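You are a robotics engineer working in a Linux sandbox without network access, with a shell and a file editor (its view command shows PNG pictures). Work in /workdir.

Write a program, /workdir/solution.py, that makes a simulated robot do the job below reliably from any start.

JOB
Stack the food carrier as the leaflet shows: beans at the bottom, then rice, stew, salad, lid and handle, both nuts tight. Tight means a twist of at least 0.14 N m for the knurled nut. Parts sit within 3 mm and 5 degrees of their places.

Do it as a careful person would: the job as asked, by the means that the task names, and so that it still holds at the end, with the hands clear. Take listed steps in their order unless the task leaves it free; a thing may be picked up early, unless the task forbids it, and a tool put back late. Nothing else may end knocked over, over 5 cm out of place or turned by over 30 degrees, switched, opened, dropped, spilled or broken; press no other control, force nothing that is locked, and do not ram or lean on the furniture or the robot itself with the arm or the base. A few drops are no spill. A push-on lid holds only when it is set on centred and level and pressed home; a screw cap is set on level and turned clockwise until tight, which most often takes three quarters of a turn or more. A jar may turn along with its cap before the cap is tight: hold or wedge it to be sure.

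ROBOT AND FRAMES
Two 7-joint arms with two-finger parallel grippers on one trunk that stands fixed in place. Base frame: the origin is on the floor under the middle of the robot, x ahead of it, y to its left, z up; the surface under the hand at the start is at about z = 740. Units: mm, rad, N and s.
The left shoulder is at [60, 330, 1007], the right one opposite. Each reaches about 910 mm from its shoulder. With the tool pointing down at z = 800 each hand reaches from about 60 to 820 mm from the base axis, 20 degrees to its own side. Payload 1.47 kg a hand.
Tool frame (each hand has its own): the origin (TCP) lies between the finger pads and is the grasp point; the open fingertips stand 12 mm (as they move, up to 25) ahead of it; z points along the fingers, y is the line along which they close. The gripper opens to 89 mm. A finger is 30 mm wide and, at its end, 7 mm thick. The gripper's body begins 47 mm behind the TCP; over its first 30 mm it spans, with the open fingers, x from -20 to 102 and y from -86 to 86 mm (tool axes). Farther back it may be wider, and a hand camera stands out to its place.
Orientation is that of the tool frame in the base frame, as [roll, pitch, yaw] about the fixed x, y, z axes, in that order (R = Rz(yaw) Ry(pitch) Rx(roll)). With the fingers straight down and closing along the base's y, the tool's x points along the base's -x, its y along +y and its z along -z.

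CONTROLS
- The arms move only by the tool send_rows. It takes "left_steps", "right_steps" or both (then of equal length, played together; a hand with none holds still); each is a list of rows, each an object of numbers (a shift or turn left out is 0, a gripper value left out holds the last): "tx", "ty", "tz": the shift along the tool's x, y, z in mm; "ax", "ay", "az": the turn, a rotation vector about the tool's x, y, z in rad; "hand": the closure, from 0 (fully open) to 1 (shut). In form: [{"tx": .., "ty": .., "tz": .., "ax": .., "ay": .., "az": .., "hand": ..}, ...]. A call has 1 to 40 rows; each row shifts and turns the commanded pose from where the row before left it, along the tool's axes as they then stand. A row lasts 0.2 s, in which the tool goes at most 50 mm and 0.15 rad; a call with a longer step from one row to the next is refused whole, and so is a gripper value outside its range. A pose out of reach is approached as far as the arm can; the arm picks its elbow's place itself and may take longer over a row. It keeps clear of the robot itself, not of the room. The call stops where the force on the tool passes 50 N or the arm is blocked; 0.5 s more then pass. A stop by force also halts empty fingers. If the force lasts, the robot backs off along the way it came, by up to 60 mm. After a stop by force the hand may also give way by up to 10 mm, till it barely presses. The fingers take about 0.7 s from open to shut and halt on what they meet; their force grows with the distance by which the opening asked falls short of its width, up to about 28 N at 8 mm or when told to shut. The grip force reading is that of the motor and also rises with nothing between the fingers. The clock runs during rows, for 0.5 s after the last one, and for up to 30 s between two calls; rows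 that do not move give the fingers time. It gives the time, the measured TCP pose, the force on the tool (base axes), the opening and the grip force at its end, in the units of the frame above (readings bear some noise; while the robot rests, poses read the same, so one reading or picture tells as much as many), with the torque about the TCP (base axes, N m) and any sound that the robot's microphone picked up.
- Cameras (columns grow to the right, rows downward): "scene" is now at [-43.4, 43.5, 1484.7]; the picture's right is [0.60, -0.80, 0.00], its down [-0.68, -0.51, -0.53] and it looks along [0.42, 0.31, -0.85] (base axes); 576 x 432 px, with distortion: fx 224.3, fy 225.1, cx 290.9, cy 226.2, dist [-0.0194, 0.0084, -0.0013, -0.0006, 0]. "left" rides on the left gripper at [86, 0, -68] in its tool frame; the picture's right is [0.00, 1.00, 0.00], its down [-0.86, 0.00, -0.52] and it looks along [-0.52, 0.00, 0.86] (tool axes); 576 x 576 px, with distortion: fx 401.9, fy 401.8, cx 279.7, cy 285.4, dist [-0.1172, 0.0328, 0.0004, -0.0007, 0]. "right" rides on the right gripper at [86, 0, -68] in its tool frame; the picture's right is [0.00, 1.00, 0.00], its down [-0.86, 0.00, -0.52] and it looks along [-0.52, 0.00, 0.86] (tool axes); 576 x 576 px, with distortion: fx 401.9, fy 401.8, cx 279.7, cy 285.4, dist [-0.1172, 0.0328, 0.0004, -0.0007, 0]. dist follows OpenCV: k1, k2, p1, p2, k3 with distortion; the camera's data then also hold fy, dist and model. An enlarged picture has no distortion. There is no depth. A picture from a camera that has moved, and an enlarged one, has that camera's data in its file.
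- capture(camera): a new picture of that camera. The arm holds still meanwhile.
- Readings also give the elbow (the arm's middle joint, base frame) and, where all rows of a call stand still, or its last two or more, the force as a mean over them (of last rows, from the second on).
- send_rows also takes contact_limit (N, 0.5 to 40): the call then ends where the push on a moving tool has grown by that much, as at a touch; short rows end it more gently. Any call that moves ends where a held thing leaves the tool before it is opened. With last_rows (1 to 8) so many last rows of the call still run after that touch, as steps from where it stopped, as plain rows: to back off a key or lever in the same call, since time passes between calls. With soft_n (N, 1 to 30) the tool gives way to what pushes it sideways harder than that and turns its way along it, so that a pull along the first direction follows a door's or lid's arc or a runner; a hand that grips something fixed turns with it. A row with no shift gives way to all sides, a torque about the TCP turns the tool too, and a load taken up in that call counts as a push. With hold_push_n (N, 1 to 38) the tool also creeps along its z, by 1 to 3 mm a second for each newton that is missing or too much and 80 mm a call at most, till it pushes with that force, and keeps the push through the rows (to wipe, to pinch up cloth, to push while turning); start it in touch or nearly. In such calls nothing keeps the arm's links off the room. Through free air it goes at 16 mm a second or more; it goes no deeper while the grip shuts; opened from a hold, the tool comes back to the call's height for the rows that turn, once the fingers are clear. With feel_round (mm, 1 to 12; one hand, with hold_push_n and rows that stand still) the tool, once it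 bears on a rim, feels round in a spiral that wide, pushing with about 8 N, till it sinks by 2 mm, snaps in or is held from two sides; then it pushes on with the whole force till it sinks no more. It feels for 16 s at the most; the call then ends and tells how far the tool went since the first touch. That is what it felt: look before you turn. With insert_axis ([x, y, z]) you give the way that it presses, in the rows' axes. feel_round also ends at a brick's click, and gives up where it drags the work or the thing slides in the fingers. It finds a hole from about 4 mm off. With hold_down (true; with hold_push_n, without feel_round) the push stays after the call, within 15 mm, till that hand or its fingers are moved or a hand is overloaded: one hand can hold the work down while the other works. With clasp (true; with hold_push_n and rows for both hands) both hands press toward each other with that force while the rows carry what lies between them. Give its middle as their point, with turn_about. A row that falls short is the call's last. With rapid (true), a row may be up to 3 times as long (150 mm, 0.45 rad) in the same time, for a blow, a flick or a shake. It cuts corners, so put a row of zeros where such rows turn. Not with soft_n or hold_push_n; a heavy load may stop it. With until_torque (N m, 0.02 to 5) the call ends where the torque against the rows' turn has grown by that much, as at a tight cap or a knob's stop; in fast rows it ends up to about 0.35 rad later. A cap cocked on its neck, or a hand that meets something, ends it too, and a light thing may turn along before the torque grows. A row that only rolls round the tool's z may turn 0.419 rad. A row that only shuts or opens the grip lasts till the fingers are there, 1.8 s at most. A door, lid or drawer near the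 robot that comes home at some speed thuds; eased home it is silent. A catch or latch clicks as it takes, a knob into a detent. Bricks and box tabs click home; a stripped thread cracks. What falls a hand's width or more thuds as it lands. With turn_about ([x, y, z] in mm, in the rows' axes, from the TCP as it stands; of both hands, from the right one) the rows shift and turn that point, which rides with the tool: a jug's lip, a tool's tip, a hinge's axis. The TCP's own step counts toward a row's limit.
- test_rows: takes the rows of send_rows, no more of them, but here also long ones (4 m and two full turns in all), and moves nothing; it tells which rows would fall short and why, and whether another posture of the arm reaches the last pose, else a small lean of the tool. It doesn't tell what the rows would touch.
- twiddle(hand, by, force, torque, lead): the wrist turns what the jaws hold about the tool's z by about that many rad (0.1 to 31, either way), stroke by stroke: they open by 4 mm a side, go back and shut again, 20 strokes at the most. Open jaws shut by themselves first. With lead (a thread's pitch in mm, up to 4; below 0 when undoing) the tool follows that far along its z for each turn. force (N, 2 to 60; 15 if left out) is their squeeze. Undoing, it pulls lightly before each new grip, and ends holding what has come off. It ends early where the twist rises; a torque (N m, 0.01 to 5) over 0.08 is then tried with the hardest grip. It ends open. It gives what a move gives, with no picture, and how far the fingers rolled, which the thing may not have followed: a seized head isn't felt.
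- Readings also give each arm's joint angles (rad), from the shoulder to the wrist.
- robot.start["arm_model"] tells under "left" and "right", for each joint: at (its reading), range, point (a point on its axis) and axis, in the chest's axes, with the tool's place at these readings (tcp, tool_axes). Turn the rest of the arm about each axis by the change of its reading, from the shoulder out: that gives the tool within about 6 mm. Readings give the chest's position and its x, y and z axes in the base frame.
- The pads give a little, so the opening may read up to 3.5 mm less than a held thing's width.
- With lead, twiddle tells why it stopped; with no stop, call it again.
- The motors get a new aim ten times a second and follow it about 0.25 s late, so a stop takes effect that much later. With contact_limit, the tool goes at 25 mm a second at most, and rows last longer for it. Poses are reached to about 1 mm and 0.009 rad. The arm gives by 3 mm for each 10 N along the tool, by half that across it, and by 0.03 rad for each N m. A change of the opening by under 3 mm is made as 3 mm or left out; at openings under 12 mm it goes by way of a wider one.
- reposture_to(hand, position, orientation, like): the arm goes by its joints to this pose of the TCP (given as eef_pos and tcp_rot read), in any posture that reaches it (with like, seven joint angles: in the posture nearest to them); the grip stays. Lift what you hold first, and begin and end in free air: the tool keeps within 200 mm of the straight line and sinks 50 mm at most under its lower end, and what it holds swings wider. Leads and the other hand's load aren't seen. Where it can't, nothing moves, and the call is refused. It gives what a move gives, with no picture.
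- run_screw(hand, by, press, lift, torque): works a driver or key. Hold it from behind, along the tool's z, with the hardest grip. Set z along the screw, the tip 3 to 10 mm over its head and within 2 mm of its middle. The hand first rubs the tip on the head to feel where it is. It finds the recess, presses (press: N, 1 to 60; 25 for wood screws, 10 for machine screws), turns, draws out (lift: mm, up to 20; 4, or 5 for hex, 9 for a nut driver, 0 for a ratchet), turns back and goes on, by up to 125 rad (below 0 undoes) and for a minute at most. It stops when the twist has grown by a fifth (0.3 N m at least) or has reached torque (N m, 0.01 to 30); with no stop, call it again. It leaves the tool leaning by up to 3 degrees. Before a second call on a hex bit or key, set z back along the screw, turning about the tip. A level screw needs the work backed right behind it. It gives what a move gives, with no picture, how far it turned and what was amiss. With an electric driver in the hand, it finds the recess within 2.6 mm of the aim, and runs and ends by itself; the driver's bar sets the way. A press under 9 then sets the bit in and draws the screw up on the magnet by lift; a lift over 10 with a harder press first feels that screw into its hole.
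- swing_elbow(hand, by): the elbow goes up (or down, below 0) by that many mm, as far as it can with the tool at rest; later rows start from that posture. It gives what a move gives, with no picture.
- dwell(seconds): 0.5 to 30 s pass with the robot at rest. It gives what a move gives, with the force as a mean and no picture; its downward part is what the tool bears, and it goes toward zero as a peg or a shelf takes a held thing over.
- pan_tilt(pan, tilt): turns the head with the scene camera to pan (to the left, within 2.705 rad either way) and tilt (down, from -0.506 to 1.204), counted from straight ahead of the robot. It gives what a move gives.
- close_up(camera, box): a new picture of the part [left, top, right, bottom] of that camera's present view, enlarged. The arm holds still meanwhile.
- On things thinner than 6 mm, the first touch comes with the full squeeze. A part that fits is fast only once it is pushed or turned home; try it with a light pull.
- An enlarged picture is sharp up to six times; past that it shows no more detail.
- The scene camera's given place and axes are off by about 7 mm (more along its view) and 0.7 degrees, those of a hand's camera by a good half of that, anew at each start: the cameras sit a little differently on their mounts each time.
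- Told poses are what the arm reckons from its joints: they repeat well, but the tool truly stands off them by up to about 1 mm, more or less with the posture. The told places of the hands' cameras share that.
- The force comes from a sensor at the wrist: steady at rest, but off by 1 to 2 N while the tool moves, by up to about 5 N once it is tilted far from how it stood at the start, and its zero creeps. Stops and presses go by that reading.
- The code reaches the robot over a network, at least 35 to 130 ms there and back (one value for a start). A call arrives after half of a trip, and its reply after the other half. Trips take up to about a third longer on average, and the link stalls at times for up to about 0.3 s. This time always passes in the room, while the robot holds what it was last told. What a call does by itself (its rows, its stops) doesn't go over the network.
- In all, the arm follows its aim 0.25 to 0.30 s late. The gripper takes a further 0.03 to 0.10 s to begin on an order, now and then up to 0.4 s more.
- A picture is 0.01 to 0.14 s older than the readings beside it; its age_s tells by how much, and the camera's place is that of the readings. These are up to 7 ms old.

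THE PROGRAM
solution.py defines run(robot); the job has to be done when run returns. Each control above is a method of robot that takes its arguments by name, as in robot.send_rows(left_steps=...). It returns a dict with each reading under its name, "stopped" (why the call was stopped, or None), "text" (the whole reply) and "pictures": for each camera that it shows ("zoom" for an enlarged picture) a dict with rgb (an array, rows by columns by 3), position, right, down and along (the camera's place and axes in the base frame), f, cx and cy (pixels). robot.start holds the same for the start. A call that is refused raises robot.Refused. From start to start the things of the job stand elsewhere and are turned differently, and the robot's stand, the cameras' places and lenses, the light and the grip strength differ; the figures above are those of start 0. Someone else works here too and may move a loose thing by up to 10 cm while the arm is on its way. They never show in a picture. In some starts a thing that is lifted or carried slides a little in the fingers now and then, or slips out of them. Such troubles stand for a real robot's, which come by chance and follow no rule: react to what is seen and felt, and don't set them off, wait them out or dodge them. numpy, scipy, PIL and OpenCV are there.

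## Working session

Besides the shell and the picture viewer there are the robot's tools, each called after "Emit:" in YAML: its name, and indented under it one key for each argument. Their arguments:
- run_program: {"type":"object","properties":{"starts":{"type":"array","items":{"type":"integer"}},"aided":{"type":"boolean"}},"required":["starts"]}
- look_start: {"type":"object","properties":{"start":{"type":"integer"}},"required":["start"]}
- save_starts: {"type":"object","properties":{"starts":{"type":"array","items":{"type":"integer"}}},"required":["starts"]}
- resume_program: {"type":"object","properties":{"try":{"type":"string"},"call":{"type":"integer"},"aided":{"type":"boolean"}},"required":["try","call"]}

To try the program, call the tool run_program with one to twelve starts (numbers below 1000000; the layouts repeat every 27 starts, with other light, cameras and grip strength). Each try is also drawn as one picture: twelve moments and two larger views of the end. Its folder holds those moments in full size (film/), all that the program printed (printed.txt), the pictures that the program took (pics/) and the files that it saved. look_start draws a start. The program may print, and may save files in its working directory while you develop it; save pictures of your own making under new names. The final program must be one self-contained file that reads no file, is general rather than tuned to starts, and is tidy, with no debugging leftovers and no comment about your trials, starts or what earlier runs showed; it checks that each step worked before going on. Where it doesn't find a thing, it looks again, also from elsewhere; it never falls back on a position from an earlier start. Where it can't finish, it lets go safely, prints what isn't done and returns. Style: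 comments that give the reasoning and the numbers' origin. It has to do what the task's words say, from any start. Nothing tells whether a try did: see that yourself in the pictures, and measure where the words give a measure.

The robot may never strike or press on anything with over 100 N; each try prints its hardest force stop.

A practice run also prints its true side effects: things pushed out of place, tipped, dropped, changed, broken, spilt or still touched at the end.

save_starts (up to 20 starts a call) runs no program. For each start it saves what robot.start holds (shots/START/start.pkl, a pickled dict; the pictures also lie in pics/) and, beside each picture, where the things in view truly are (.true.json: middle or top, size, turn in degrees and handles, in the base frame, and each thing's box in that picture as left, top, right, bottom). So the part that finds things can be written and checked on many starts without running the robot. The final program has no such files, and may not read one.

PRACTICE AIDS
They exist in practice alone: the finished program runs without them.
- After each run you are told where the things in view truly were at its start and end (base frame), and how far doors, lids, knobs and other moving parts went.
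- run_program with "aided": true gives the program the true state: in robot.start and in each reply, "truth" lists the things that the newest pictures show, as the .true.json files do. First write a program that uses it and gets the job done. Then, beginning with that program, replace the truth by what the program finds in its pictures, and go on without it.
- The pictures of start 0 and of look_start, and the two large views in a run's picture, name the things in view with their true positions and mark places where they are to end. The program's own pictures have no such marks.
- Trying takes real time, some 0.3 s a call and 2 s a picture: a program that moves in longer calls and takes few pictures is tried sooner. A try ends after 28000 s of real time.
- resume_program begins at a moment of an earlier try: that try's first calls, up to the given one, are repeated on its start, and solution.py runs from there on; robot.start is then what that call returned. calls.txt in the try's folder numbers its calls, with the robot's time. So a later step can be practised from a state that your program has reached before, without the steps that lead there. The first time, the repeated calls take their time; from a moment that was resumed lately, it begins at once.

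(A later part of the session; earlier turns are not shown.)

```bash
cd /workdir && cat src/p2.py
```

```text
# ---------------------------------------------------------------- pictures
class Mount:
    """Where a hand's camera sits on its tool.

    The told place is off by some mm and tenths of a degree, anew each time;
    `error` is that offset in the camera's axes, found by calibrate().
    """

    def __init__(self):
        self.told, self.error, self.known = [], np.zeros(6), False

    def note(self, tool, camera):
        self.told.append(tool.inverse() @ camera)

    def on_tool(self):
        """The told mount; a mean, as the TCP's readings bear some noise."""
        turns = Rotation.from_matrix([m.R for m in self.told]).mean()
        return Pose(np.median([m.p for m in self.told], axis=0), turns.as_matrix())


class View:
    """One picture of a hand's camera with all that is known about it."""

    def __init__(self, picture, mount, tool, opening):
        self.rgb = picture["rgb"].astype(np.float32)
        self.lens = [picture["f"], picture.get("fy", picture["f"]), picture["cx"], picture["cy"]]
        self.distortion = picture.get("dist", np.zeros(5))
        # In an enlarged picture an edge is some pixels wide; all pixel
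        # measures grow with it.  500 px is a little over the plain focal length.
        self.grain = max(1.0, np.sqrt(picture["f"] / 500))
        self.smooth = cv2.GaussianBlur(self.rgb, (0, 0), 0.7 * self.grain)
        axes = np.array([picture["right"], picture["down"], picture["along"]]).T
        self.told = Pose(picture["position"], Rotation.from_matrix(axes).as_matrix())
        self.mount = mount
        mount.note(tool, self.told)
        # The camera's place is steadier than the TCP's reading.
        self.tool = self.told @ mount.on_tool().inverse()
        self.free = np.ones(self.rgb.shape[:2], np.uint8)
        self.free[-26:] = 0                       # the gripper's body shows there
        self.hide(self.tool, finger_shapes(opening, 0.3 if mount.known else 6.0))

    @property
    def camera(self):
        error = self.mount.error
        return self.told @ Pose(error[:3], turn(error[3:]))

    def project(self, points):
        seen = self.camera.local(points)
        depth = np.maximum(seen[..., 2], 1.0)
        # Far outside the picture the lens's formula folds back; stay short of it.
        x, y = (np.clip(seen[..., i] / depth, -1.5, 1.5) for i in (0, 1))
        k1, k2, p1, p2 = self.distortion[:4]
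        r2 = x * x + y * y
        gain = 1 + k1 * r2 + k2 * r2 * r2
        fx, fy, cx, cy = self.lens
        return np.stack([fx * (x * gain + 2 * p1 * x * y + p2 * (r2 + 2 * x * x)) + cx,
                         fy * (y * gain + p1 * (r2 + 2 * y * y) + 2 * p2 * x * y) + cy], -1)

    def hide(self, pose, shapes):
        """Leave out the pixels that these convex shapes cover, and a seam round them."""
        for points in shapes:
            hull = cv2.convexHull(self.project(pose.place(points)).round().astype(np.int32))
            cv2.fillConvexPoly(self.free, hull, 0)
            cv2.polylines(self.free, [hull], True, 0, 3)

    def shows(self, pixels):
        u, v = (np.round(pixels[..., i]).astype(int) for i in (0, 1))
        rows, columns = self.free.shape
        inside = (u >= 3) & (v >= 3) & (u < columns - 3) & (v < rows - 3)
        return inside & (self.free[np.clip(v, 0, rows - 1), np.clip(u, 0, columns - 1)] > 0)

    def sample(self, pixels):
        pixels = pixels.astype(np.float32)
        return cv2.remap(self.smooth, pixels[..., 0], pixels[..., 1], cv2.INTER_LINEAR,
                         borderMode=cv2.BORDER_REPLICATE)

    def colours(self, points):
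        """The colours at those of the points that the picture shows."""
        pixels = self.project(points)
        pixels = pixels[self.shows(pixels)]
        return self.sample(pixels[None])[0] if len(pixels) else np.zeros((0, 3))

    def ray(self, pixel):
        fx, fy, cx, cy = self.lens
        flat = cv2.undistortPoints(np.array([[pixel]], float), np.array(
            [[fx, 0, cx], [0, fy, cy], [0, 0, 1]]), np.array(self.distortion, float))
        return self.camera.R @ np.append(flat.ravel(), 1.0)

    def on_level(self, pixel, z):
        ray, eye = self.ray(pixel), self.camera.p
        return eye + ray * (z - eye[2]) / min(ray[2], -1e-3)


# ---------------------------------------------------------------- edge fitting
FAINTEST_EDGE = 3.0     # grey levels per pixel; the pictures' grain stays below


class Edges:
    """What a picture shows across an outline, within `reach` pixels of it."""

    def __init__(self, view, outline, pose, spread=None, reach=3.0):
        edges = outline(pose.local(view.camera.p))
        self.view, self.total = view, len(edges)
        edges = edges[view.shows(view.project(pose.place(edges[:, 0])))]
        self.points = pose.place(edges[:, 0])
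        self.count = len(edges)
        if not self.count:
            return
        pixels = view.project(self.points)
        along = view.project(self.points + 0.2 * edges[:, 1] @ pose.R.T) - pixels
        along *= view.grain / np.maximum(length(along), 1e-9)[:, None]
        across = along[:, ::-1] * [1, -1]
        # By how many grains each point moves across its edge per mm of shift ...
        self.by_shift = np.stack([((view.project(self.points + 0.2 * axis) - pixels) * across).sum(1)
                                  for axis in np.eye(3)], 1) / (0.2 * view.grain ** 2)
        # ... and so per step of the whole pose.
        self.by_step = self.about(pose.p)
        if spread is not None:
            reach += min(40.0, np.percentile(length(self.by_step @ spread.T), 90) * 2.2)
        reach = np.ceil(reach)
        self.offsets = np.arange(-reach, reach + 0.1, 0.5)
        ladder = np.arange(-reach - 1, reach + 1.1, 0.5)
        across_line = pixels[:, None] + ladder[:, None] * across[:, None]
        profile = sum(view.sample(across_line + k * along[:, None]) for k in (-1.3, 0, 1.3)) / 3
        slope = length(profile[:, 2:] - profile[:, :-2])
        before, here, after = slope[:, :-2], slope[:, 1:-1], slope[:, 2:]
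        peak = (here >= before) & (here > after) & (here > FAINTEST_EDGE)
        # Strong edges count little more than clear ones: a glint is no better.
        self.strength = peak * here / (here + 2 * FAINTEST_EDGE)
        self.exact = self.offsets + 0.25 * (before - after) / np.minimum(
            before - 2 * here + after, -1e-6)

    def about(self, centre):
        return np.hstack([self.by_shift, np.cross(self.points - centre, self.by_shift)])

    def support(self, steps, blur):
        """How well each of these steps would lay the outline on edges."""
        tent = np.clip(1 - abs(self.offsets[:, None] - self.offsets) / (2 * blur), 0, 1)
        near = (self.strength[:, None, :] * tent).max(2)
        near -= near.mean(1, keepdims=True)       # clutter fits everywhere: no merit
        index = np.round((steps @ self.by_step.T - self.offsets[0]) * 2).astype(int)
        return near[np.arange(self.count), np.clip(index, 0, len(self.offsets) - 1)].sum(1)

    def nearest(self, width):
        """Each point's distance to its likeliest edge, and the weight of that."""
        merit = self.strength * np.exp(-0.5 * (self.offsets / width) ** 2)
        rows, best = np.arange(self.count), merit.argmax(1)
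        found = merit[rows, best] > 0.01
        miss = np.where(found, self.exact[rows, best], 0.0)
        return miss, found * self.strength[rows, best] / (1 + (2 * miss / width) ** 2)


class Fit:
    """A fitted pose; `quality` is the share of its visible outline that lies on
    edges, `seen` the share of the outline that is visible."""

    def __init__(self, pose, quality, seen):
        self.pose, self.quality, self.seen = pose, quality, seen

    def good(self, quality=0.55, seen=0.45):
        return self.quality >= quality and self.seen >= seen


# A spread is the doubt about a pose: each of its rows is a step (see
# Pose.nudged) by which the pose may be off, one standard deviation long.
def flat_spread(shift, yaw=0.0, rise=0.0, tilt=0.0):
    """The doubt about a thing that stands about level."""
    return np.diag([shift, shift, rise, tilt, tilt, yaw])


def hinged_spread(pose, hinge, shifts, turns):
    """The doubt about a thing that can slide along a hinge's axes and turn about them."""
    slides, axes = hinge.R.T * np.c_[shifts], hinge.R.T * np.c_[turns]
    return np.block([[slides, 0 * axes], [np.cross(axes, pose.p - hinge.p), axes]])


def fit(views, outline, guess, spread):
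    """The pose near `guess` at which the outline lies on the pictures' edges.

    A shrinking random search finds the right edges among their neighbours,
    then least squares settle on them.  Both count in standard deviations.
    """
    def gather(pose, **how):
        every = [Edges(view, outline, pose, **how) for view in views]
        return [e for e in every if e.count], sum(e.total for e in every)

    dice = np.random.default_rng(0)
    pose, gone = guess, np.zeros(6)
    for share in (1.0, 0.35):
        edges, _ = gather(pose, spread=share * spread)
        if not edges:
            return Fit(guess, 0.0, 0.0)
        pull = 0.005 * sum(e.count for e in edges)
        scale = share * max(np.median(length(e.by_step @ spread.T)) for e in edges)
        best = np.zeros((1, 6))
        for narrow in (1.0, 0.4, 0.15):
            steps = dice.normal(size=(1200, 6)) * share * narrow * spread.any(1)
            steps = np.vstack([best, steps + best[np.arange(1200) % len(best)]])
            blur = float(np.clip(0.25 * narrow * scale, 0.75, 3.0))
            merit = sum(e.support(steps @ spread, blur) for e in edges)
            best = steps[np.argsort(pull * length(steps + gone) ** 2 - merit)[:8]]
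        pose, gone = pose.nudged(best[0] @ spread), gone + best[0]
    for width in (2.0, 1.4, 1.0, 1.0):
        edges, total = gather(pose, reach=2 * width + 1)
        if not edges:
            return Fit(guess, 0.0, 0.0)
        miss, weight = np.hstack([e.nearest(width) for e in edges])
        # Neighbouring points err alike, so each counts as 1.5 px, not as its 0.3.
        slopes = np.vstack([e.by_step for e in edges]) @ spread.T / 1.5
        step = np.linalg.solve(slopes.T * weight @ slopes + np.eye(6),
                               slopes.T @ (weight * miss / 1.5) - gone)
        pose, gone = pose.nudged(step @ spread), gone + step
    return Fit(pose, float(np.mean((weight > 0) & (abs(miss) < 1.0))), len(miss) / total)


def best_fit(views, outline, starts, enough=0.8):
    """The best fit from several (guess, spread), tried in turn till one is good enough."""
    best = None
    for guess, spread in starts:
        result = fit(views, outline, guess, spread)
        if best is None or result.quality > best.quality + 0.02:
            best = result
        if best.quality >= enough:
            break
    return best


def calibrate(mount, views, poses, doubt):
    """Find the camera's mount error together with the parts' places.

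    The parts stood still in all the views.  Views with the wrist rolled
    differently pin the offset across the tool; the parts' known sizes and the
    table's height pin the rest.  `doubt` is the share of the error still left.
    """
    names = sorted(poses)
    size, sightings = 6 + 3 * len(names), []
    for view in views:
        for index, name in enumerate(names):
            outline, pose = OUTLINES[kind(name)], poses[name]
            edges = Edges(view, outline, pose)
            if edges.count < 0.5 * edges.total:
                continue
            # Each picture picks its own edges first, lest all settle on wrong ones.
            seen = fit([view], outline, pose, doubt * flat_spread(5.0, 0.02, 4.0, 0.007))
            if not seen.good(0.65):
                continue
            edges = Edges(view, outline, seen.pose)
            miss, weight = edges.nearest(1.0)
            miss -= edges.by_step @ [*(pose.p - seen.pose.p), *turn_vector(pose.R @ seen.pose.R.T)]
            camera, slopes = view.camera, np.zeros((edges.count, size))
            moved = -edges.about(camera.p)
            slopes[:, :3], slopes[:, 3:6] = moved[:, :3] @ camera.R, moved[:, 3:] @ camera.R
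            slopes[:, 6 + 3 * index:9 + 3 * index] = edges.by_step[:, [0, 1, 5]]
            sightings.append((slopes, miss, weight))
    # The task gives the mount as good to about 4 mm and 0.4 degrees.
    pull = (1.5 / np.array([4.0] * 3 + [0.007] * 3 + [30.0, 30.0, 0.3] * len(names))) ** 2
    step = np.zeros(size)
    for tolerance in (10.0, 2.0, 1.0, 0.7):      # px; sightings that disagree fade out
        normal, right = np.diag(pull), -pull * np.append(mount.error, np.zeros(size - 6))
        for slopes, miss, weight in sightings:
            discord = np.average((miss - slopes @ step) ** 2, weights=weight)
            trusted = slopes.T * weight / (1 + discord / tolerance ** 2) ** 2
            normal, right = normal + trusted @ slopes, right + trusted @ miss
        step = np.linalg.solve(normal, right)
    mount.error = mount.error + step[:6]
    for name, (x, y, yaw) in zip(names, step[6:].reshape(-1, 3)):
        poses[name] = poses[name].nudged(np.array([x, y, 0, 0, 0, yaw]))


# ---------------------------------------------------------------- finding parts
def tint(rgb):
    """Red and blue against green, as logarithms: shade doesn't change them."""
    logs = np.log(np.asarray(rgb, np.float32) + 6)
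    return logs[..., [0, 2]] - logs[..., 1:2]


def is_red(rgb):
    return tint(rgb)[..., 0] > 0.5


def is_leafy(rgb):
    return (tint(rgb)[..., 1] < -0.5) & (tint(rgb)[..., 0] < -0.1)


def disc_points(pose, z, inner, outer):
    """Points all over a level ring on a part."""
    return pose.place(np.vstack([arc([0, 0, z], r, 40)[:, 0] for r in np.linspace(inner, outer, 5)]))


class Plan:
    """A picture redrawn from straight above, as if all lay `rise` above `base`."""

    STEP = 2.0      # mm per cell

    def __init__(self, view, base, rise):
        self.base, z = base, base + rise
        eye, ahead = view.camera.p, view.camera.R[:, 2]
        height = eye[2] - z
        centre = eye + ahead * height * 0.8
        half = min(450.0, 1.1 * height + 60)
        axis = np.arange(-half, half, self.STEP)
        x, y = np.meshgrid(centre[0] + axis, centre[1] + axis, indexing="ij")
        self.points = np.stack([x, y, np.full_like(x, z)], -1)
        pixels = view.project(self.points)
        self.valid = cv2.erode(view.shows(pixels).astype(np.uint8), np.ones((3, 3))) > 0
        # Blur the picture by as much as it shrinks, lest thin rims fall between cells.
        shrink = view.lens[0] * self.STEP / height
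        blurred = cv2.GaussianBlur(view.rgb, (0, 0), max(0.6, 0.4 * shrink))
        self.rgb = cv2.remap(blurred, *np.moveaxis(pixels.astype(np.float32), -1, 0), cv2.INTER_LINEAR)
        gx, gy = (cv2.Sobel(self.rgb, -1, i, 1 - i, scale=0.125) for i in (0, 1))
        # Edge directions as doubled angles, so that dark to light and light to
        # dark count alike; their length is near 1 for any clear edge.
        xx, yy, xy = (gx * gx).sum(2), (gy * gy).sum(2), (gx * gy).sum(2)
        gain = (self.valid / (xx + yy + 30)).astype(np.float32)
        self.grain = [cv2.GaussianBlur(c * gain, (0, 0), 0.6) for c in (xx - yy, 2 * xy)]

    def match(self, edges, yaw):
        """How well the flat outline, so turned, fits at each cell: up to 1."""
        points, tangents = (edges[:, i] @ turn_z(yaw).T for i in (0, 1))
        cells = np.round(points[:, :2] / self.STEP).astype(int)
        half = abs(cells).max()
        doubled = 2 * np.arctan2(tangents[:, 1], tangents[:, 0]) + np.pi
        total = 0
        for grain, weight in zip(self.grain, (np.cos(doubled), np.sin(doubled))):
            kernel = np.zeros((2 * half + 1,) * 2, np.float32)
            np.add.at(kernel, tuple((cells + half).T), weight / len(cells))
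            total = total + cv2.filter2D(grain, -1, kernel, borderType=cv2.BORDER_CONSTANT)
        return total

    def best_places(self, edges, yaws, least, count):
        """The best few places and turns for an outline, 40 mm apart or more."""
        matches = np.array([self.match(edges, yaw) for yaw in yaws])
        best, places = matches.max(0), []
        while len(places) < count and best.max() > least:
            cell = np.unravel_index(best.argmax(), best.shape)
            yaw = yaws[matches[(slice(None), *cell)].argmax()]
            places.append(standing(self.points[cell], yaw, self.base))
            best[apart(self.points, self.points[cell]) < 40] = 0
        return places


class Finder:
    """Finds the parts that stand on the table, anywhere in a picture."""

    def __init__(self, views, shoulder):
        # The table fills most of the band that the arm works in.
        band = np.array([shoulder * [1, 1, 0] + r * heading(a) + TABLE * UP
                         for r in range(450, 700, 10) for a in np.arange(-0.5, 0.9, 0.02)])
        colours = np.vstack([view.colours(band) for view in views])
        self.brightness = np.median(colours.mean(1))
        tints = tint(colours)
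        self.table = np.median(tints, axis=0)
        for _ in range(3):
            self.table = np.median(tints[length(tints - self.table) < 0.15], axis=0)

    def is_table(self, rgb):
        # Bare steel lies about 0.35 from the table's tint: draw the line halfway.
        return length(tint(rgb) - self.table) < 0.17

    def surroundings(self, view, pose, radius):
        """The share of table round a place, and the table's brightness there."""
        ring = view.colours(disc_points(pose, 0, radius, radius + 25))
        table = self.is_table(ring)
        if not table.any():
            return 0.0, 1.0
        return table.mean(), np.percentile(ring[table].mean(1), 70)

    def contents(self, view, pose):
        """Which pan this is, by its food."""
        food = view.colours(disc_points(pose, 0.5 * (FOOD_TOP + PAN_HEIGHT), 8, 36))
        around, brightness = self.surroundings(view, pose, 70)
        if len(food) < 60 or around < 0.25:
            return None
        grey = food.mean(1)
        if is_red(food).mean() > 0.5:
            return "stew"
        if is_leafy(food).mean() > 0.5:
            return "salad"
        if np.median(grey) < 0.55 * brightness:
            return "beans"
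        # Grains make rice speckled; the dish and the lid are smooth.
        speckle = np.median(abs(np.diff(grey))) / np.median(grey)
        return "rice" if speckle > 0.025 and self.is_table(food).mean() < 0.3 else None

    def is_what_it_seems(self, view, name, pose):
        """Whether the colours inside a fitted outline are that part's."""
        if name in PANS:
            return self.contents(view, pose) == name
        around, brightness = self.surroundings(view, pose, 18 if name == "nut" else 66)
        if name == "nut":
            face = view.colours(disc_points(pose, NUT_TOP, 6, 10))
            return around > 0.4 and len(face) > 100 and is_red(face).mean() > 0.8
        if name == "handle":
            dark = view.colours(pose.place(line([-30, 0, BAR_Z], [30, 0, BAR_Z], 30)[:, 0]))
            light = view.colours(pose.place(np.vstack(
                [line([s * 45, 0, STRAP_TOP], [s * 64, 0, STRAP_TOP], 15)[:, 0] for s in (1, -1)])))
        else:
            dark = view.colours(disc_points(pose, KNOB_TOP if name == "lid" else DISH_FLOOR, 3, 14))
            light = view.colours(disc_points(pose, LID_EDGE, 38, 48))
        if min(len(dark), len(light)) < 10 or around < 0.25 or self.is_table(light).mean() > 0.5:
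            return False
        black_middle = np.median(dark) < 0.7 * np.median(light)
        if name == "frame":
            return not black_middle and np.median(light) > 0.55 * brightness
        return black_middle and not is_red(light).any()

    def turned(self, view, outline, pose):
        """A round part's pose, turned to where its ears show best."""
        def merit(yaw):
            edges = Edges(view, outline, standing(pose.p, yaw, pose.p[2]))
            return edges.nearest(2.0)[1].sum() if edges.count else 0.0
        return standing(pose.p, max(np.arange(0, np.pi, 0.05), key=merit), pose.p[2])

    def guesses(self, view, wanted, base):
        """Rough places of things that might be the wanted parts."""
        # Until the mount is known the height is doubtful too.
        rise = 0.5 if view.mount.known else 4.0
        centred = flat_spread(3.0, rise=rise)
        if wanted & set(PANS):
            ring = arc([0, 0, 0], RIM_OUT - 1, 120)
            for pose in Plan(view, base, PAN_HEIGHT).best_places(ring, [0.0], 0.2, 7):
                name = self.contents(view, pose)
                if name in wanted:
                    pose = fit([view], lambda eye: rim(PAN_HEIGHT, eye), pose, centred).pose
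                    yield name, self.turned(view, pan_outline, pose)
        if wanted & {"frame", "lid", "handle"}:
            plan = Plan(view, base, LID_EDGE)
            for pose in plan.best_places(arc([0, 0, 0], RIM_OUT + 0.7, 120), [0.0], 0.2, 7):
                if "lid" in wanted and self.is_what_it_seems(view, "lid", pose):
                    yield "lid", pose
                elif "frame" in wanted and self.is_what_it_seems(view, "frame", pose):
                    pose = fit([view], lambda eye: rim(DISH_RIM, eye), pose, centred).pose
                    yield "frame", self.turned(view, dish_outline, pose)
            if "handle" in wanted:
                strap = tabs(0, 85.6, 13.1, 12.3, 0, 16)
                for pose in plan.best_places(strap, np.arange(0, np.pi, 0.07), 0.25, 5):
                    if self.is_what_it_seems(view, "handle", pose):
                        yield "handle", pose
        if "nut" in wanted:
            red = (is_red(view.smooth) & (view.free > 0)).astype(np.uint8)
            _, _, stats, middles = cv2.connectedComponentsWithStats(red)
            for area, middle in zip(stats[1:, cv2.CC_STAT_AREA], middles[1:]):
                place = view.on_level(middle, base + 0.6 * NUT_TOP)
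                radius = view.lens[0] * NUT_RADIUS / max(view.camera.local(place)[2], 1.0)
                if 0.55 < area / (np.pi * radius ** 2) < 1.8:
                    yield "nut", standing(place, z=base)

    def find(self, view, wanted, base=TABLE):
        """The wanted kinds of parts that the picture shows, as (kind, Fit)."""
        found = []
        for name, pose in self.guesses(view, set(wanted), base):
            rise = 0.0 if view.mount.known else 4.0
            spread = flat_spread(2.5, 0.0 if name in ("lid", "nut") else 0.04, rise)
            result = fit([view], OUTLINES[name], pose, spread)
            if result.good(0.65) and self.is_what_it_seems(view, name, result.pose):
                found.append((name, result))
        return found



    def leaflet(self, views, frame):
        """The middle of the leaflet's foot, its x pointing behind it; or None.

        It only has to be kept clear of, so a few mm will do: a random search
        for the pose with paper just inside its edges and table just outside.
        """
        def seam(inset):
            up = LEAFLET_RIDGE / length(LEAFLET_RIDGE)
            side = np.array([0, LEAFLET_SIDE - inset, 0])
            return np.vstack([line(inset * up - side, inset * up + side, 12)[:, 0]] + [
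                line(s * side, s * side + 150 * up, 4)[:, 0] for s in (1, -1)])

        insets = np.array([-45, -20, -6, 6, 20, 45])
        points, signs = np.vstack([seam(inset) for inset in insets]), np.repeat(np.sign(insets), 20)
        papers = [view.free * np.where(self.is_table(view.smooth), -1, view.smooth.mean(2)
                                       > 1.3 * self.brightness) for view in views]

        def merits(poses):
            spots = np.array([standing(pose, pose[2]).place(points) for pose in poses])
            total = np.zeros(spots.shape[:2])
            for view, paper in zip(views, papers):
                pixels = view.project(spots)
                u, v = np.moveaxis(np.clip(pixels, 0, len(paper) - 1).astype(int), -1, 0)
                total += view.shows(pixels) * paper[v, u] * signs
            return np.clip(total, -1, 1).mean(1)

        dice, best = np.random.default_rng(0), np.array([[frame.p[0] + 120, frame.p[1], 0.0]])
        for narrow in (1.0, 0.3, 0.1, 0.03):
            poses = best[np.arange(1500) % len(best)] + narrow * dice.normal(size=(1500, 3)) * [90, 130, 0.3]
            best = poses[np.argsort(-merits(poses))[:10]]
        return standing(best[0], best[0, 2]) if merits(best[:1])[0] > 0.45 else None
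```

```bash
cd /workdir && cat src/p3.py
```

```text
# ---------------------------------------------------------------- the arm
class Trouble(Exception):
    """A step didn't work out, in a way that is worth another attempt."""


class Arm:
    """One arm, moved by poses of its tool.

    The tool's turn is told by its roll, the angle from the arm's outward
    direction to the camera's side, and by its lean away from the shoulder.
    """

    # From the arm's model: the TCP lies 247 mm ahead of the wrist and 76 mm
    # beside it, and the arm stretches to 649 mm.  A straight arm settles slowly.
    WRIST_BACK, WRIST_ASIDE, STRETCH = 247.0, 76.0, 641.0
    # The last joint turns 3.05 rad either way; the elbow's swing uses some of it.
    ROLL = 2.6
    ROW_TURN, ROW_ROLL, ROWS = 0.14, 0.41, 40      # just under the limits of send_rows

    def __init__(self, robot, side):
        self.robot, self.side, self.mount = robot, side, Mount()
        chest = Pose(robot.start["chest position"], np.transpose(robot.start["chest axes"]))
        self.shoulder = chest.place(robot.start["arm_model"][side]["point"][0])
        self.read(robot.start)
        self.aim = self.pose          # rows are steps from the commanded pose

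    def read(self, reply):
        def reading(name):
            return np.array(reply[f"{self.side}_{name}"])
        self.pose = Pose(reading("eef_pos"), Rotation.from_euler("xyz", reading("tcp_rot")).as_matrix())
        self.force, self.moment = reading("force"), reading("moment")
        self.opening = float(reading("grip_width"))
        self.last_joint = reading("joint angles")[-1] * (1 if self.side == "left" else -1)
        return reply["stopped"]

    # Geometry.
    def azimuth(self, point):
        return bearing(point - self.shoulder)

    def at(self, azimuth, radius, z):
        return self.shoulder * [1, 1, 0] + radius * heading(azimuth) + z * UP

    def posed(self, point, roll=0.0, lean=0.0):
        azimuth = self.azimuth(point)
        return Pose(point, turn(-lean * heading(azimuth + np.pi / 2)) @ turn_z(azimuth + roll) @ DOWN)

    def attitude(self, pose):
        """The tool's roll, and the turn from straight down to its z axis."""
        axis = np.cross(-UP, pose.R[:, 2])
        swing = axis * pose.tilt / max(length(axis), 1e-9)
        return wrap(bearing(turn(-swing) @ pose.R[:, 0]) - self.azimuth(pose.p)), swing

    def slack(self, pose):
        """By how much the arm could stretch farther at this pose."""
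        wrist = pose.local(self.shoulder) + [0, 0, self.WRIST_BACK]
        return self.STRETCH - np.hypot(wrist[2], length(wrist[:2]) - self.WRIST_ASIDE)

    def can_take(self, pose):
        return self.slack(pose) >= 0 and abs(self.attitude(pose)[0]) <= self.ROLL

    def drawn_in(self, pose, more=0.0):
        """The pose, brought as much nearer as the arm needs to reach it."""
        inward = -heading(self.azimuth(pose.p))
        while self.slack(pose) < 0 and apart(pose.p, self.shoulder) > 300:
            pose = pose.shifted(2 * inward)
        return pose.shifted(more * inward)

    def between(self, start, end, step):
        """A pose a row, on a straight line; the wrist rolls the way that is open to it."""
        (roll, swing), (end_roll, end_swing) = self.attitude(start), self.attitude(end)
        if length(turn_vector(start.R.T @ self.aim.R)) < 0.1:
            # Half a turn is the same either way round; the joint tells which it is.
            roll = self.last_joint + wrap(roll - self.last_joint)
        yaw = roll + self.azimuth(start.p)
        by = end_roll + self.azimuth(end.p) - yaw
        if abs(wrap(by)) < 0.1 and abs(roll) > self.ROLL:
            by = wrap(by)
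        count = int(np.ceil(max(length(end.p - start.p) / step, 1e-3,
                                np.hypot(by, length(end_swing - swing)) / self.ROW_TURN)))
        return [Pose(start.p + share * (end.p - start.p),
                     turn(swing + share * (end_swing - swing)) @ turn_z(yaw + share * by) @ DOWN)
                for share in np.arange(1, count + 1) / count]

    # Motion.
    def rows(self, poses, opening=None):
        rows = []
        for before, after in zip([self.aim] + poses, poses):
            step = before.inverse() @ after
            rows.append(dict(zip(("tx", "ty", "tz", "ax", "ay", "az"),
                                 np.round([*step.p, *turn_vector(step.R)], 6).tolist())))
            if opening is not None:
                rows[-1]["hand"] = 1 - opening / FULL_OPENING
        return rows

    def follow(self, poses, opening=None, **stops):
        """Go through the poses; True if one of the stops asked for ended the way."""
        for first in range(0, len(poses), self.ROWS):
            some = poses[first:first + self.ROWS]
            rows = {self.side + "_steps": self.rows(some, opening)}
            stopped = self.read(self.robot.send_rows(**rows, **stops))
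            self.aim = self.pose if stopped else some[-1]
            if stopped and "asked" not in stopped:
                raise Trouble(stopped)
            if stopped:
                return True
        return False

    def go(self, goal, step=35.0, opening=None):
        self.run(self.between(self.aim, goal, step), opening)

    def run(self, poses, opening=None):
        """Go through free air, and make sure of arriving."""
        goal = poses[-1]
        # The arm lags by 0.3 s: a row at rest lets it arrive before a picture.
        self.follow(poses + [goal], opening)
        for _ in range(3):
            miss = goal.inverse() @ self.pose
            if length(miss.p) < 4 and length(turn_vector(miss.R)) < 0.03:
                return
            self.rest(1.0)
            self.aim = self.pose
            self.follow(self.between(self.aim, goal, 20.0) + [goal])
        raise Trouble("the arm doesn't get to its aim")

    def feel(self, goal, step, force):
        """Go gently toward a pose; True if the tool met something."""
        return self.follow(self.between(self.aim, goal, step), contact_limit=force)

    def grip(self, opening):
        self.follow([self.aim], opening)

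    def rest(self, seconds):
        self.read(self.robot.dwell(seconds=seconds))

    def look(self):
        picture = self.robot.capture(camera=self.side)["pictures"][self.side]
        view = View(picture, self.mount, self.pose, self.opening)
        # From here on count steps from where the tool is, not where it was sent.
        self.aim = view.tool
        return view
```

```bash
cd /workdir && cat src/p4.py
```

```text
# ---------------------------------------------------------------- the job
# Where each part's origin ends up, in the frame's frame, in the leaflet's order.
SEATS = {**{name: [0, 0, DISH_FLOOR + level * PAN_PITCH] for level, name in enumerate(PANS)},
         "lid": [0, 0, 166.0], "handle": [0, 0, 166.0 + KNOB_TOP],
         "nut 1": [ROD_X, 0, 166.0 + KNOB_TOP + STRAP_TOP],
         "nut 2": [-ROD_X, 0, 166.0 + KNOB_TOP + STRAP_TOP]}
ROUND = ("lid", "nut")
# The width that the fingers meet, and how far they open to get round it.
GRIPS = {**{name: (4.5, 27.0) for name in PANS},
         "lid": (2 * KNOB_RADIUS, 62.0), "handle": (2 * BAR_RADIUS, 36.0), "nut": (2 * NUT_RADIUS, 42.0)}
# Azimuth from the shoulder and distance of the views over the table; those
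# after the first three are for things that these don't show.
OVERVIEWS = [(0.75, 580), (0.15, 580), (-0.45, 580), (-0.15, 430), (0.45, 430), (1.05, 500),
             (0.5, 700), (-0.2, 700), (-0.8, 600)]


class Job:
    def __init__(self, robot):
        self.robot, self.arm = robot, Arm(robot, "left")
        self.finder, self.ground = None, None
        self.places = {}        # the loose things and the frame, in the base frame
        self.stack = {}         # the parts on the carrier, in the frame's frame
        self.held, self.in_hand = None, None      # a name, and its pose in the tool frame

    # ------------------------------------------------------------ keeping clear
    def obstacles(self, but):
        things = {**self.places, **{name: self.frame @ pose for name, pose in self.stack.items()
                                    if "frame" in self.places}}
        return np.vstack([np.zeros((0, 3))] + [pose.place(SKINS[kind(name)])
                                               for name, pose in things.items() if name not in but])

    def clearance(self, tools, opening=None, but=(), loaded=True):
        """How near hand and load come to the things round them, up to 40 mm."""
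        points, least = self.obstacles(but), 40.0
        hand = hand_blocks(self.arm.opening if opening is None else opening)
        for tool in tools:
            near = tool.local(points[length(points - tool.place([0, 0, -100])) < 260])
            if len(near):
                least = min(least, *(block.gap(near) for block in hand))
                if self.held and loaded:
                    near = self.in_hand.local(near)
                    least = min(least, *(block.gap(near) for block in BLOCKS[kind(self.held)]))
        return least

    def cruising_height(self):
        """The TCP's height at which fingers and load pass 14 mm over the carrier."""
        top = SEATS["handle"][2] + BAR_Z + BAR_RADIUS if "handle" in self.stack else ROD_TOP
        hang = self.in_hand.place(SKINS[kind(self.held)])[:, 2].max() if self.held else 0.0
        return TABLE + top + 14 + max(hang, 30.0)

    def travel(self, goal, opening=None, low=False):
        """Up, across and down, by a detour if the leaflet or the rods are in the way."""
        arm, cruise = self.arm, self.cruising_height()
        step = 24.0 if self.held else 42.0          # food is carried at 120 mm a second
        enough = min(20.0, self.clearance([arm.aim, goal], opening)) - 1.5
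        best = (-1.0, None)
        for height, inward in [(TABLE, 0)] * low + [(cruise + higher, inward)
                                                    for inward in (0, 70, 140) for higher in (0, 70)]:
            corners = [arm.aim, *(arm.drawn_in(end.at_height(max(end.p[2], height)), inward)
                                  for end in (arm.aim, goal)), goal]
            route = []
            for start, end in zip(corners, corners[1:]):
                if length(end.p - start.p) + length(end.R - start.R).sum() > 1e-6:
                    # A row at rest keeps the lagging arm from cutting the corner.
                    route += route[-1:] + arm.between(start, end, step)
            route = route or [goal]
            gap = self.clearance(route, opening)
            if gap > best[0] + 1:
                best = (gap, route)
            if gap >= enough:
                break
        if best[0] < min(enough, 4.0):
            raise Trouble("there is no free way")
        arm.run(best[1], opening)

    # ------------------------------------------------------------ seeing
    @property
    def frame(self):
        return self.places["frame"]

    def look(self):
        """A picture; it also tells how the load now lies in the fingers."""
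        view = self.arm.look()
        if self.held:
            self.see_load(view)
            view.hide(view.tool @ self.in_hand, [block.skin() for block in BLOCKS[kind(self.held)]])
        return view

    def see_load(self, view):
        name = kind(self.held)
        if abs(self.arm.opening - GRIPS[name][0]) > 3.0:
            raise Trouble(f"the fingers have lost their hold on the {name}")
        spread = np.array([1.5, 1.5, 1.5, 0.02, 0.02, 0.0 if name in ROUND else 0.02])
        best = None
        for wider in (1, 3, 6):                   # the wider ones are for a slide
            result = fit([view], OUTLINES[name], view.tool @ self.in_hand, wider * spread)
            if best is None or result.quality > best.quality + 0.03:
                best = result
            if best.good(0.8, 0.2):
                break
        if not best.good(0.6, 0.2):
            raise Trouble(f"the {name} doesn't lie in the fingers as it should")
        self.in_hand = view.tool.inverse() @ best.pose

    def overview(self, azimuth, radius):
        # Leaning by 0.54 rad, the hand's camera looks straight down, from 480 mm.
        self.travel(self.arm.posed(self.arm.at(azimuth, radius, TABLE + 380), lean=0.54), FULL_OPENING)
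        return self.look()

    def missing(self):
        return [name for name in ("frame", *SEATS)
                if name not in self.places and name not in self.stack and name != self.held]

    def admit(self, found):
        """Enter new finds on the map, the best first, if their place is free."""
        for what, result in sorted(found, key=lambda find: -find[1].quality * find[1].seen ** 0.3):
            names = [name for name in self.missing() if kind(name) == what]
            # Two parts' middles are at least their half widths apart.
            taken = any(apart(result.pose.p, pose.p)
                        < 0.8 * (BLOCKS[what][0].half[1] + BLOCKS[kind(other)][0].half[1])
                        for other, pose in self.places.items() if other != "leaflet")
            if names and not taken:
                self.places[names[0]] = result.pose.at_height(TABLE)

    def survey(self):
        """Find all things, and with their help the camera's true place."""
        arm = self.arm
        arm.go(arm.drawn_in(arm.aim.at_height(TABLE + 380)))
        views = [self.overview(*where) for where in OVERVIEWS[:3]]
        self.finder = Finder(views, arm.shoulder)
        self.admit([find for view in views for find in self.finder.find(view, OUTLINES)])
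        for where in OVERVIEWS[3:]:
            if self.missing():
                views.append(self.overview(*where))
                self.admit(self.finder.find(views[-1], map(kind, self.missing())))
        if "frame" not in self.places:
            raise Trouble("the frame is nowhere to be seen")
        # The table is convex: all between the things that stand on it is table too.
        self.ground = cv2.convexHull(np.float32([pose.p[:2] for pose in self.places.values()]))
        leaflet = self.finder.leaflet(views, self.frame)
        if leaflet:
            self.places["leaflet"] = leaflet
        over = self.frame.p - 30 * heading(arm.azimuth(self.frame.p)) + (ROD_TOP + 64) * UP
        for roll in (-2.0, 0.0, 2.0):
            self.travel(arm.drawn_in(arm.posed(over, roll)))
            views.append(self.look())
        parts = {name: pose for name, pose in self.places.items() if name != "leaflet"}
        for doubt in (1.0, 0.3):
            calibrate(arm.mount, views, parts, doubt)
        arm.mount.known = True
        self.places.update(parts)

    def top(self):
        """The carrier's topmost wide part, and its pose in the frame's frame."""
        names = [name for name in self.stack if kind(name) != "nut"]
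        return (names[-1], self.stack[names[-1]]) if names else ("frame", Pose([0, 0, 0], np.eye(3)))

    def rods_outline(self, eye, sides=(1, -1)):
        pans = [name for name in self.stack if name in PANS]
        bare = (SEATS["nut 1"][2] + 1 if "handle" in self.stack else
                SEATS[pans[-1]][2] + EAR_TOP + 8 if pans else 15.0)
        return np.vstack([rod_outline(eye, side, bare) for side in sides])

    def carrier_outline(self, eye):
        name, pose = self.top()
        if name == "frame":
            return frame_outline(eye)
        edges = [posed_outline(OUTLINES[name], pose, eye)]
        if name == "lid":         # it is round: the ears under it show the turn
            edges.append(posed_outline(lambda e: past_rim(PAN_EARS, e, PAN_HEIGHT),
                                       self.stack[PANS[-1]], eye))
        return np.vstack(edges)

    def refresh(self, view):
        """Check the map against a picture: things may have been moved or dropped."""
        before = self.places.get("frame")
        for name, pose in list(self.places.items()):
            if name == "leaflet":
                continue
            outline = self.carrier_outline if name == "frame" else OUTLINES[kind(name)]
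            edges = Edges(view, outline, pose)
            if edges.count > 0.6 * edges.total and self.in_plain_sight(view, name):
                result = fit([view], outline, pose, flat_spread(3.0, 0.03 * (kind(name) not in ROUND)))
                if result.good(0.5):
                    self.places[name] = result.pose
                else:
                    del self.places[name]
        loose = [kind(name) for name in self.missing() if name != "frame" or not self.stack]
        if loose:
            self.admit(self.finder.find(view, loose))
        if "frame" in self.missing() and self.stack:
            name, pose = self.top()
            for _, result in self.finder.find(view, [name], TABLE + pose.p[2]):
                guess = self.finder.turned(view, self.carrier_outline, standing(result.pose.p))
                self.places["frame"] = fit([view], self.carrier_outline, guess, flat_spread(2, 0.03)).pose
        if before and "frame" in self.places and abs(wrap(self.frame.yaw - before.yaw)) > np.pi / 2:
            self.places["frame"] = standing(self.frame.p, self.frame.yaw + np.pi)

    def in_plain_sight(self, view, name):
        """Seen from fairly straight above, and not past the carrier or the leaflet."""
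        eye, point = view.camera.p, self.places[name].p
        if apart(eye, point) > 0.8 * (eye[2] - point[2]):
            return False
        if name == "frame":
            return True
        sight = np.linspace(point + 50 * UP, eye, 20)
        others = self.obstacles([other for other in self.places if other not in ("frame", "leaflet")])
        return not len(others) or length(others[::3, None] - sight).min() > 30

    def search(self, name, last_seen=None):
        """Look where a thing was last, then all over the table."""
        near = [] if last_seen is None else [
            (self.arm.azimuth(last_seen), np.clip(apart(last_seen, self.arm.shoulder) - 90, 380, 700))]
        for where in near + OVERVIEWS:
            if name in self.places:
                return
            self.refresh(self.overview(*where))
        if name not in self.places:
            raise Trouble(f"the {kind(name)} is nowhere to be seen")

    def sight_rods(self, tool, sides):
        """Measure the rods from close by, with the wrist as it will be over them."""
        arm, views = self.arm, []
        height = self.cruising_height()
        for side in sorted(sides, key=lambda s: tool.local(self.frame.place([s * ROD_X, 0, 0]))[0]):
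            tip = self.frame.place([side * ROD_X, 0, ROD_TOP])

            def merit(pose):
                sight = (pose @ self.in_hand).local(np.linspace(pose.place(CAMERA), tip, 30))
                free = min(block.gap(sight) for block in BLOCKS[kind(self.held)])
                return min(free, 9.0) + min(arm.slack(pose), 0.0)

            # The tip is to lie nearly under the camera, where its height hardly counts.
            poses = [Pose(tip - tool.R @ [x, y, 0], tool.R).at_height(height)
                     for x, y in ((55, 0), (62, 32), (62, -32), (78, 35), (78, -35))]
            self.travel(arm.drawn_in(max(poses, key=merit)))
            views.append((side, self.look()))
        guess = self.frame
        result = fit([view for _, view in views], lambda eye: self.rods_outline(eye, sides), guess,
                     flat_spread(1.5, 0.015 * (len(sides) - 1), 0.5))
        for side, view in views:
            if not fit([view], lambda eye: self.rods_outline(eye, [side]), result.pose,
                       flat_spread(0.1)).good(0.45, 0.3):
                del self.places["frame"]
                raise Trouble("the rods aren't where they were")
        self.places["frame"] = result.pose

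    # ------------------------------------------------------------ picking up
    def grasps(self, name):
        """The tool poses in which the part can be taken."""
        place = self.places[name]
        if name in PANS:
            # By the wall, 72 degrees from an ear: there the hand passes the rods
            # and its camera sees that ear.  The tips stay 1 mm over the food.
            for ear in (0, np.pi):
                for side in (1, -1):
                    at = ear + side * np.radians(72)
                    point = 56.3 * heading(at) + (FOOD_TOP + 1 + finger_reach(27)) * UP
                    yield place @ Pose(point, turn_z(at - side * np.pi / 2) @ DOWN)
        elif name == "handle":
            # The bar is round, so the hand may lean over it, away from the carrier.
            for ear in (0, np.pi):
                for lean in (0.0, 0.2, -0.2, 0.4, -0.4):
                    yield place @ Pose(BAR_Z * UP, turn_z(ear) @ turn([lean, 0, 0]) @ DOWN).backed(7)
        else:
            floor = place.place([0, 0, LID_FACE + 1.2 if name == "lid" else 2.5])
            reach = finger_reach(GRIPS[kind(name)][0])
            for roll in (0.0, 0.8, -0.8, 1.6, -1.6):
                yield self.arm.posed(floor + reach * UP, roll)
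            # Leaning outward, the hand reaches farther.  The fingertip, 30 mm
            # wide, then grips with its lower corner.
            for lean in np.arange(0.15, 1.0, 0.07):
                tool = self.arm.posed(floor, lean=lean)
                corner = tool.shifted(-tool.R @ [-15, 0, reach])
                yield corner.shifted(-max(1.0, 15 - 20 * lean) * heading(self.arm.azimuth(floor)))

    def settings(self, name, in_hand):
        """The seats (in the frame's frame) that differ in the part's turn only."""
        if kind(name) not in ROUND:
            return [Pose(SEATS[name], turn_z(yaw)) for yaw in (0, np.pi)]
        point = np.array(SEATS[name], float)
        if name == "lid":
            point[:2] = self.stack[PANS[-1]].p[:2]
        outward = self.arm.azimuth(self.frame.place(point)) - self.frame.yaw
        return [Pose(point, turn_z(outward + roll - in_hand.inverse().yaw)) for roll in (0, 0.8, -0.8)]

    def ease(self, tools, opening, but):
        """How much room and reach these tool poses leave, in mm; below 0 if none."""
        slack = min(self.arm.slack(tool) for tool in tools)
        roll = max(abs(self.arm.attitude(tool)[0]) for tool in tools)
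        if slack < 0 or roll > Arm.ROLL:
            return -1.0
        gap = self.clearance(tools, opening, but, loaded=False)
        return min(gap, 25.0) + min(slack, 30.0) / 4 + (Arm.ROLL - roll) if gap > 3 else -1.0

    def best_setting(self, name, in_hand):
        """The seat that is easiest for this grip, and its ease."""
        best = (-1.0, None)
        for seat in self.settings(name, in_hand):
            low = self.frame @ seat @ in_hand.inverse()
            high = low.raised(ROD_TOP + 8 - seat.p[2])
            tools = [low.raised(by) for by in np.linspace(0, high.p[2] - low.p[2], 6)]
            if kind(name) not in ROUND:           # the look at the other rod
                tools.append(high.shifted(-high.R @ [125, 0, 0] + 0.4 * (self.frame.p - high.p) * [1, 1, 0]))
            ease = self.ease(tools, GRIPS[kind(name)][0 if kind(name) == "nut" else 1],
                             [name, *self.stack])
            if ease > best[0] and low.tilt < (0.5 if name == "handle" else 0.12):
                best = (ease, seat)
        return best

    def best_grasp(self, name):
        """The grasp that suits both ends of the way; failing that, its start."""
        def merit(tool):
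            ease = self.ease([tool, self.arm.drawn_in(tool.backed(40))], GRIPS[kind(name)][1], [name])
            if ease < 0:
                return -np.inf
            onward = self.best_setting(name, tool.inverse() @ self.places[name])[0]
            return ease - 30 * tool.tilt + (onward if onward >= 0 else -100)

        tool = max(self.grasps(name), key=merit)
        if merit(tool) == -np.inf:
            raise Trouble(f"the {kind(name)} is out of the hand's reach")
        return self.places[name].inverse() @ tool

    def pick(self, name):
        arm, (width, opening) = self.arm, GRIPS[kind(name)]
        grasp, expected = self.best_grasp(name), self.places[name]
        over = (expected @ grasp).backed(40).at_height(self.cruising_height())
        self.travel(arm.drawn_in(over), opening)
        high = self.look()
        self.refresh(high)
        if name not in self.places or apart(self.places[name].p, expected.p) > 15:
            raise Trouble(f"the {kind(name)} isn't where it was")
        # From just above, where the fingers are still clear of it, look once more.
        self.travel(arm.drawn_in((self.places[name] @ grasp).backed(40)), low=True)
        spread = flat_spread(2.5, 0.03 * (kind(name) not in ROUND), 0.7)
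        result = fit([self.look()], OUTLINES[kind(name)], self.places[name], spread)
        if not result.good(0.6, 0.25):
            del self.places[name]
            raise Trouble(f"the {kind(name)} isn't where it was")
        tool = result.pose @ grasp
        arm.go(arm.drawn_in(tool.backed(30)), 10.0)
        if arm.feel(tool, 5.0, 4.0) and tool.local(arm.pose.p)[2] < -4:
            del self.places[name]
            raise Trouble(f"the fingers met something on their way to the {kind(name)}")
        arm.follow([arm.aim])
        arm.grip(0.0)
        self.held, self.in_hand = name, grasp.inverse()
        del self.places[name]
        arm.go(arm.drawn_in(arm.aim.raised(16)), 5.0)
        self.look()

    # ------------------------------------------------------------ putting down
    def let_go(self):
        """Open, and draw the fingers straight back out of the way."""
        arm, name = self.arm, self.held
        self.held = None
        arm.grip(GRIPS[kind(name)][1])
        arm.go(arm.drawn_in(arm.aim.backed(34)), 12.0)

    def set_down(self):
        """Stand the load on a free spot where the upright hand can take it anew."""
        arm, name = self.arm, self.held
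        part = arm.aim @ self.in_hand
        spots = [arm.at(azimuth, radius, TABLE) for azimuth in np.arange(-0.8, 1.2, 0.06)
                 for radius in range(400, 661, 40)]
        spots = [spot for spot in spots if cv2.pointPolygonTest(self.ground, spot[:2].tolist(), False) > 0]
        best = (-1.0, None)
        for spot in sorted(spots, key=lambda spot: apart(spot, part.p)):
            # Ears across the arm's direction leave the choice of either side.
            across = arm.azimuth(spot) + np.pi / 2
            yaws = [part.yaw + arm.azimuth(spot) - arm.azimuth(part.p)] if kind(name) in ROUND else [
                across, across + np.pi]
            for yaw in yaws:
                tool = standing(spot, yaw) @ self.in_hand.inverse()
                gap = self.clearance([tool, tool.raised(60)], GRIPS[kind(name)][1])
                if arm.can_take(tool.raised(40)) and gap > best[0]:
                    best = (gap, tool)
            if best[0] >= 40:
                break
        if best[0] < 5:
            raise Trouble("there is no free spot on the table")
        self.travel(best[1].raised(16), low=True)
        arm.feel(best[1].raised(-3), 2.0, 4.0)
        part = arm.pose @ self.in_hand
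        self.let_go()
        self.places[name] = standing(part.p, part.yaw)

    def line_up(self, seat, height):
        """Bring the load over its seat, its underside at this height in the frame."""
        arm, name = self.arm, kind(self.held)
        target = self.frame @ seat.at_height(height)
        marks = [[0, 0, 0]] if name in ROUND else [[side * ROD_X, 0, HOLE_Z[name]] for side in (1, -1)]
        self.travel(target @ self.in_hand.inverse())
        for _ in range(4):
            self.look()
            miss = apart((arm.aim @ self.in_hand).place(marks), target.place(marks)).max()
            if miss < 0.5:
                return
            arm.go(target @ self.in_hand.inverse(), 3.0)
        if miss > 1.5:
            raise Trouble(f"the {name} won't line up")

    def lower(self, height, step, force):
        """Feel the load down to this height in the frame; tells how far it is short."""
        arm = self.arm
        arm.feel(arm.aim.raised(self.frame.p[2] + height - (arm.aim @ self.in_hand).p[2]), step, force)
        return (arm.pose @ self.in_hand).p[2] - self.frame.p[2] - height

    def put_on(self, name):
        """Set the load on the carrier."""
        arm = self.arm
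        seat = self.best_setting(name, self.in_hand)[1]
        sides = [np.sign(seat.p[0])] if kind(name) == "nut" else [1, -1]
        self.sight_rods(self.frame @ seat @ self.in_hand.inverse(), sides)
        if name == "lid":
            self.line_up(seat, seat.p[2] + 12)
        else:
            # Holes 4 mm over the tips, then slowly over them: a miss shows as a
            # touch before it can cock the part in the fingers (at about 4 N).
            entry = ROD_TOP - HOLE_Z[kind(name)]
            self.line_up(seat, entry + 4)
            if self.lower(entry - 5, 1.0, 3.0) > 2.0:
                arm.go(arm.aim.raised(12), 4.0)
                raise Trouble(f"the {kind(name)} missed the rods")
            if kind(name) == "nut":
                return
            if entry - 5 > seat.p[2] + 10:
                self.lower(seat.p[2] + 10, 5.0, 6.0)
        short = self.lower(seat.p[2] - 2, 1.2, 6.0) - 2
        if short > 2.5:
            arm.go(arm.aim.raised(ROD_TOP + 8 - seat.p[2] - short), 8.0)
            raise Trouble(f"the {kind(name)} sticks {short:.0f} mm over its seat")

    def draw_nearer(self):
        """With a pan still in the grip, slide the carrier in till a nut can be set on either rod."""
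        arm = self.arm
        tools = [arm.posed(self.frame.place([side * ROD_X, 0, ROD_TOP + 46])) for side in (1, -1)]
        need = max(length(arm.drawn_in(tool).p - tool.p) for tool in tools)
        if need > 0:
            shift = -(need + 3) * heading(arm.azimuth(self.frame.p))
            arm.go(arm.aim.shifted(shift), 2.0)
            self.places["frame"] = self.frame.shifted(shift)

    def inspect(self, name):
        """Look whether the part sits on the carrier; enter it there or on the map."""
        arm = self.arm
        over = arm.aim.shifted((self.frame.p - arm.aim.p) * [1, 1, 0] - 25 * arm.aim.R[:, 0])
        self.travel(arm.drawn_in(over.at_height(self.cruising_height() + 15)))
        arm.grip(FULL_OPENING)
        view = self.look()
        turns = 0.05 * (kind(name) not in ROUND)
        part = fit([view], OUTLINES[kind(name)], self.frame @ Pose(SEATS[name], np.eye(3)),
                   np.array([3.0, 3.0, 3.0, 0.03, 0.03, turns]))
        if not part.good(0.6):
            return False
        guess = self.frame if name == "lid" else standing(part.pose.p, part.pose.yaw)
        self.stack[name] = guess.inverse() @ part.pose
        rods = fit([view], self.rods_outline, guess, flat_spread(1.2, 0.012, 0.7))
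        pose = self.stack.pop(name) if not rods.good(0.45) else rods.pose.inverse() @ part.pose
        # The task allows 3 mm and 5 degrees; half a mm is left for the measurement.
        if not rods.good(0.45) or length(pose.p - SEATS[name]) > 2.5 or pose.tilt > 0.06:
            self.stack.pop(name, None)
            self.places[name] = part.pose
            return False
        self.places["frame"], self.stack[name] = rods.pose, pose
        return True

    # ------------------------------------------------------------ the nuts
    def screw(self, name):
        arm = self.arm
        self.let_go()
        self.stack[name] = Pose(SEATS[name], np.eye(3))
        return True

    # ------------------------------------------------------------ the whole
    def attempt(self, name):
        """One go at bringing a part from wherever it is to its seat."""
        if not self.held:
            self.search("frame")
            self.search(name, self.last_seen)
            self.last_seen = self.places[name].p
            self.pick(name)
        if "frame" not in self.places or self.best_setting(name, self.in_hand)[1] is None:
            self.set_down()
            return False
        self.put_on(name)
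        if kind(name) == "nut":
            return self.screw(name)
        if name in PANS:
            self.draw_nearer()
        self.let_go()
        return self.inspect(name)

    def assemble(self, name):
        self.last_seen = None
        for _ in range(8):
            try:
                if self.attempt(name):
                    return True
            except Trouble as trouble:
                print(f"{name}: {trouble}")
                if self.held and self.arm.opening < GRIPS[kind(name)][0] - 2.0:
                    self.last_seen, self.held = self.arm.pose.p, None
        return False


def run(robot):
    other = Arm(robot, "right")
    other.go(other.posed(other.at(0.1, 280, TABLE + 360), other.attitude(other.aim)[0]), 45.0)
    job = Job(robot)
    job.survey()
    for name in SEATS:
        if not job.assemble(name):
            break
```

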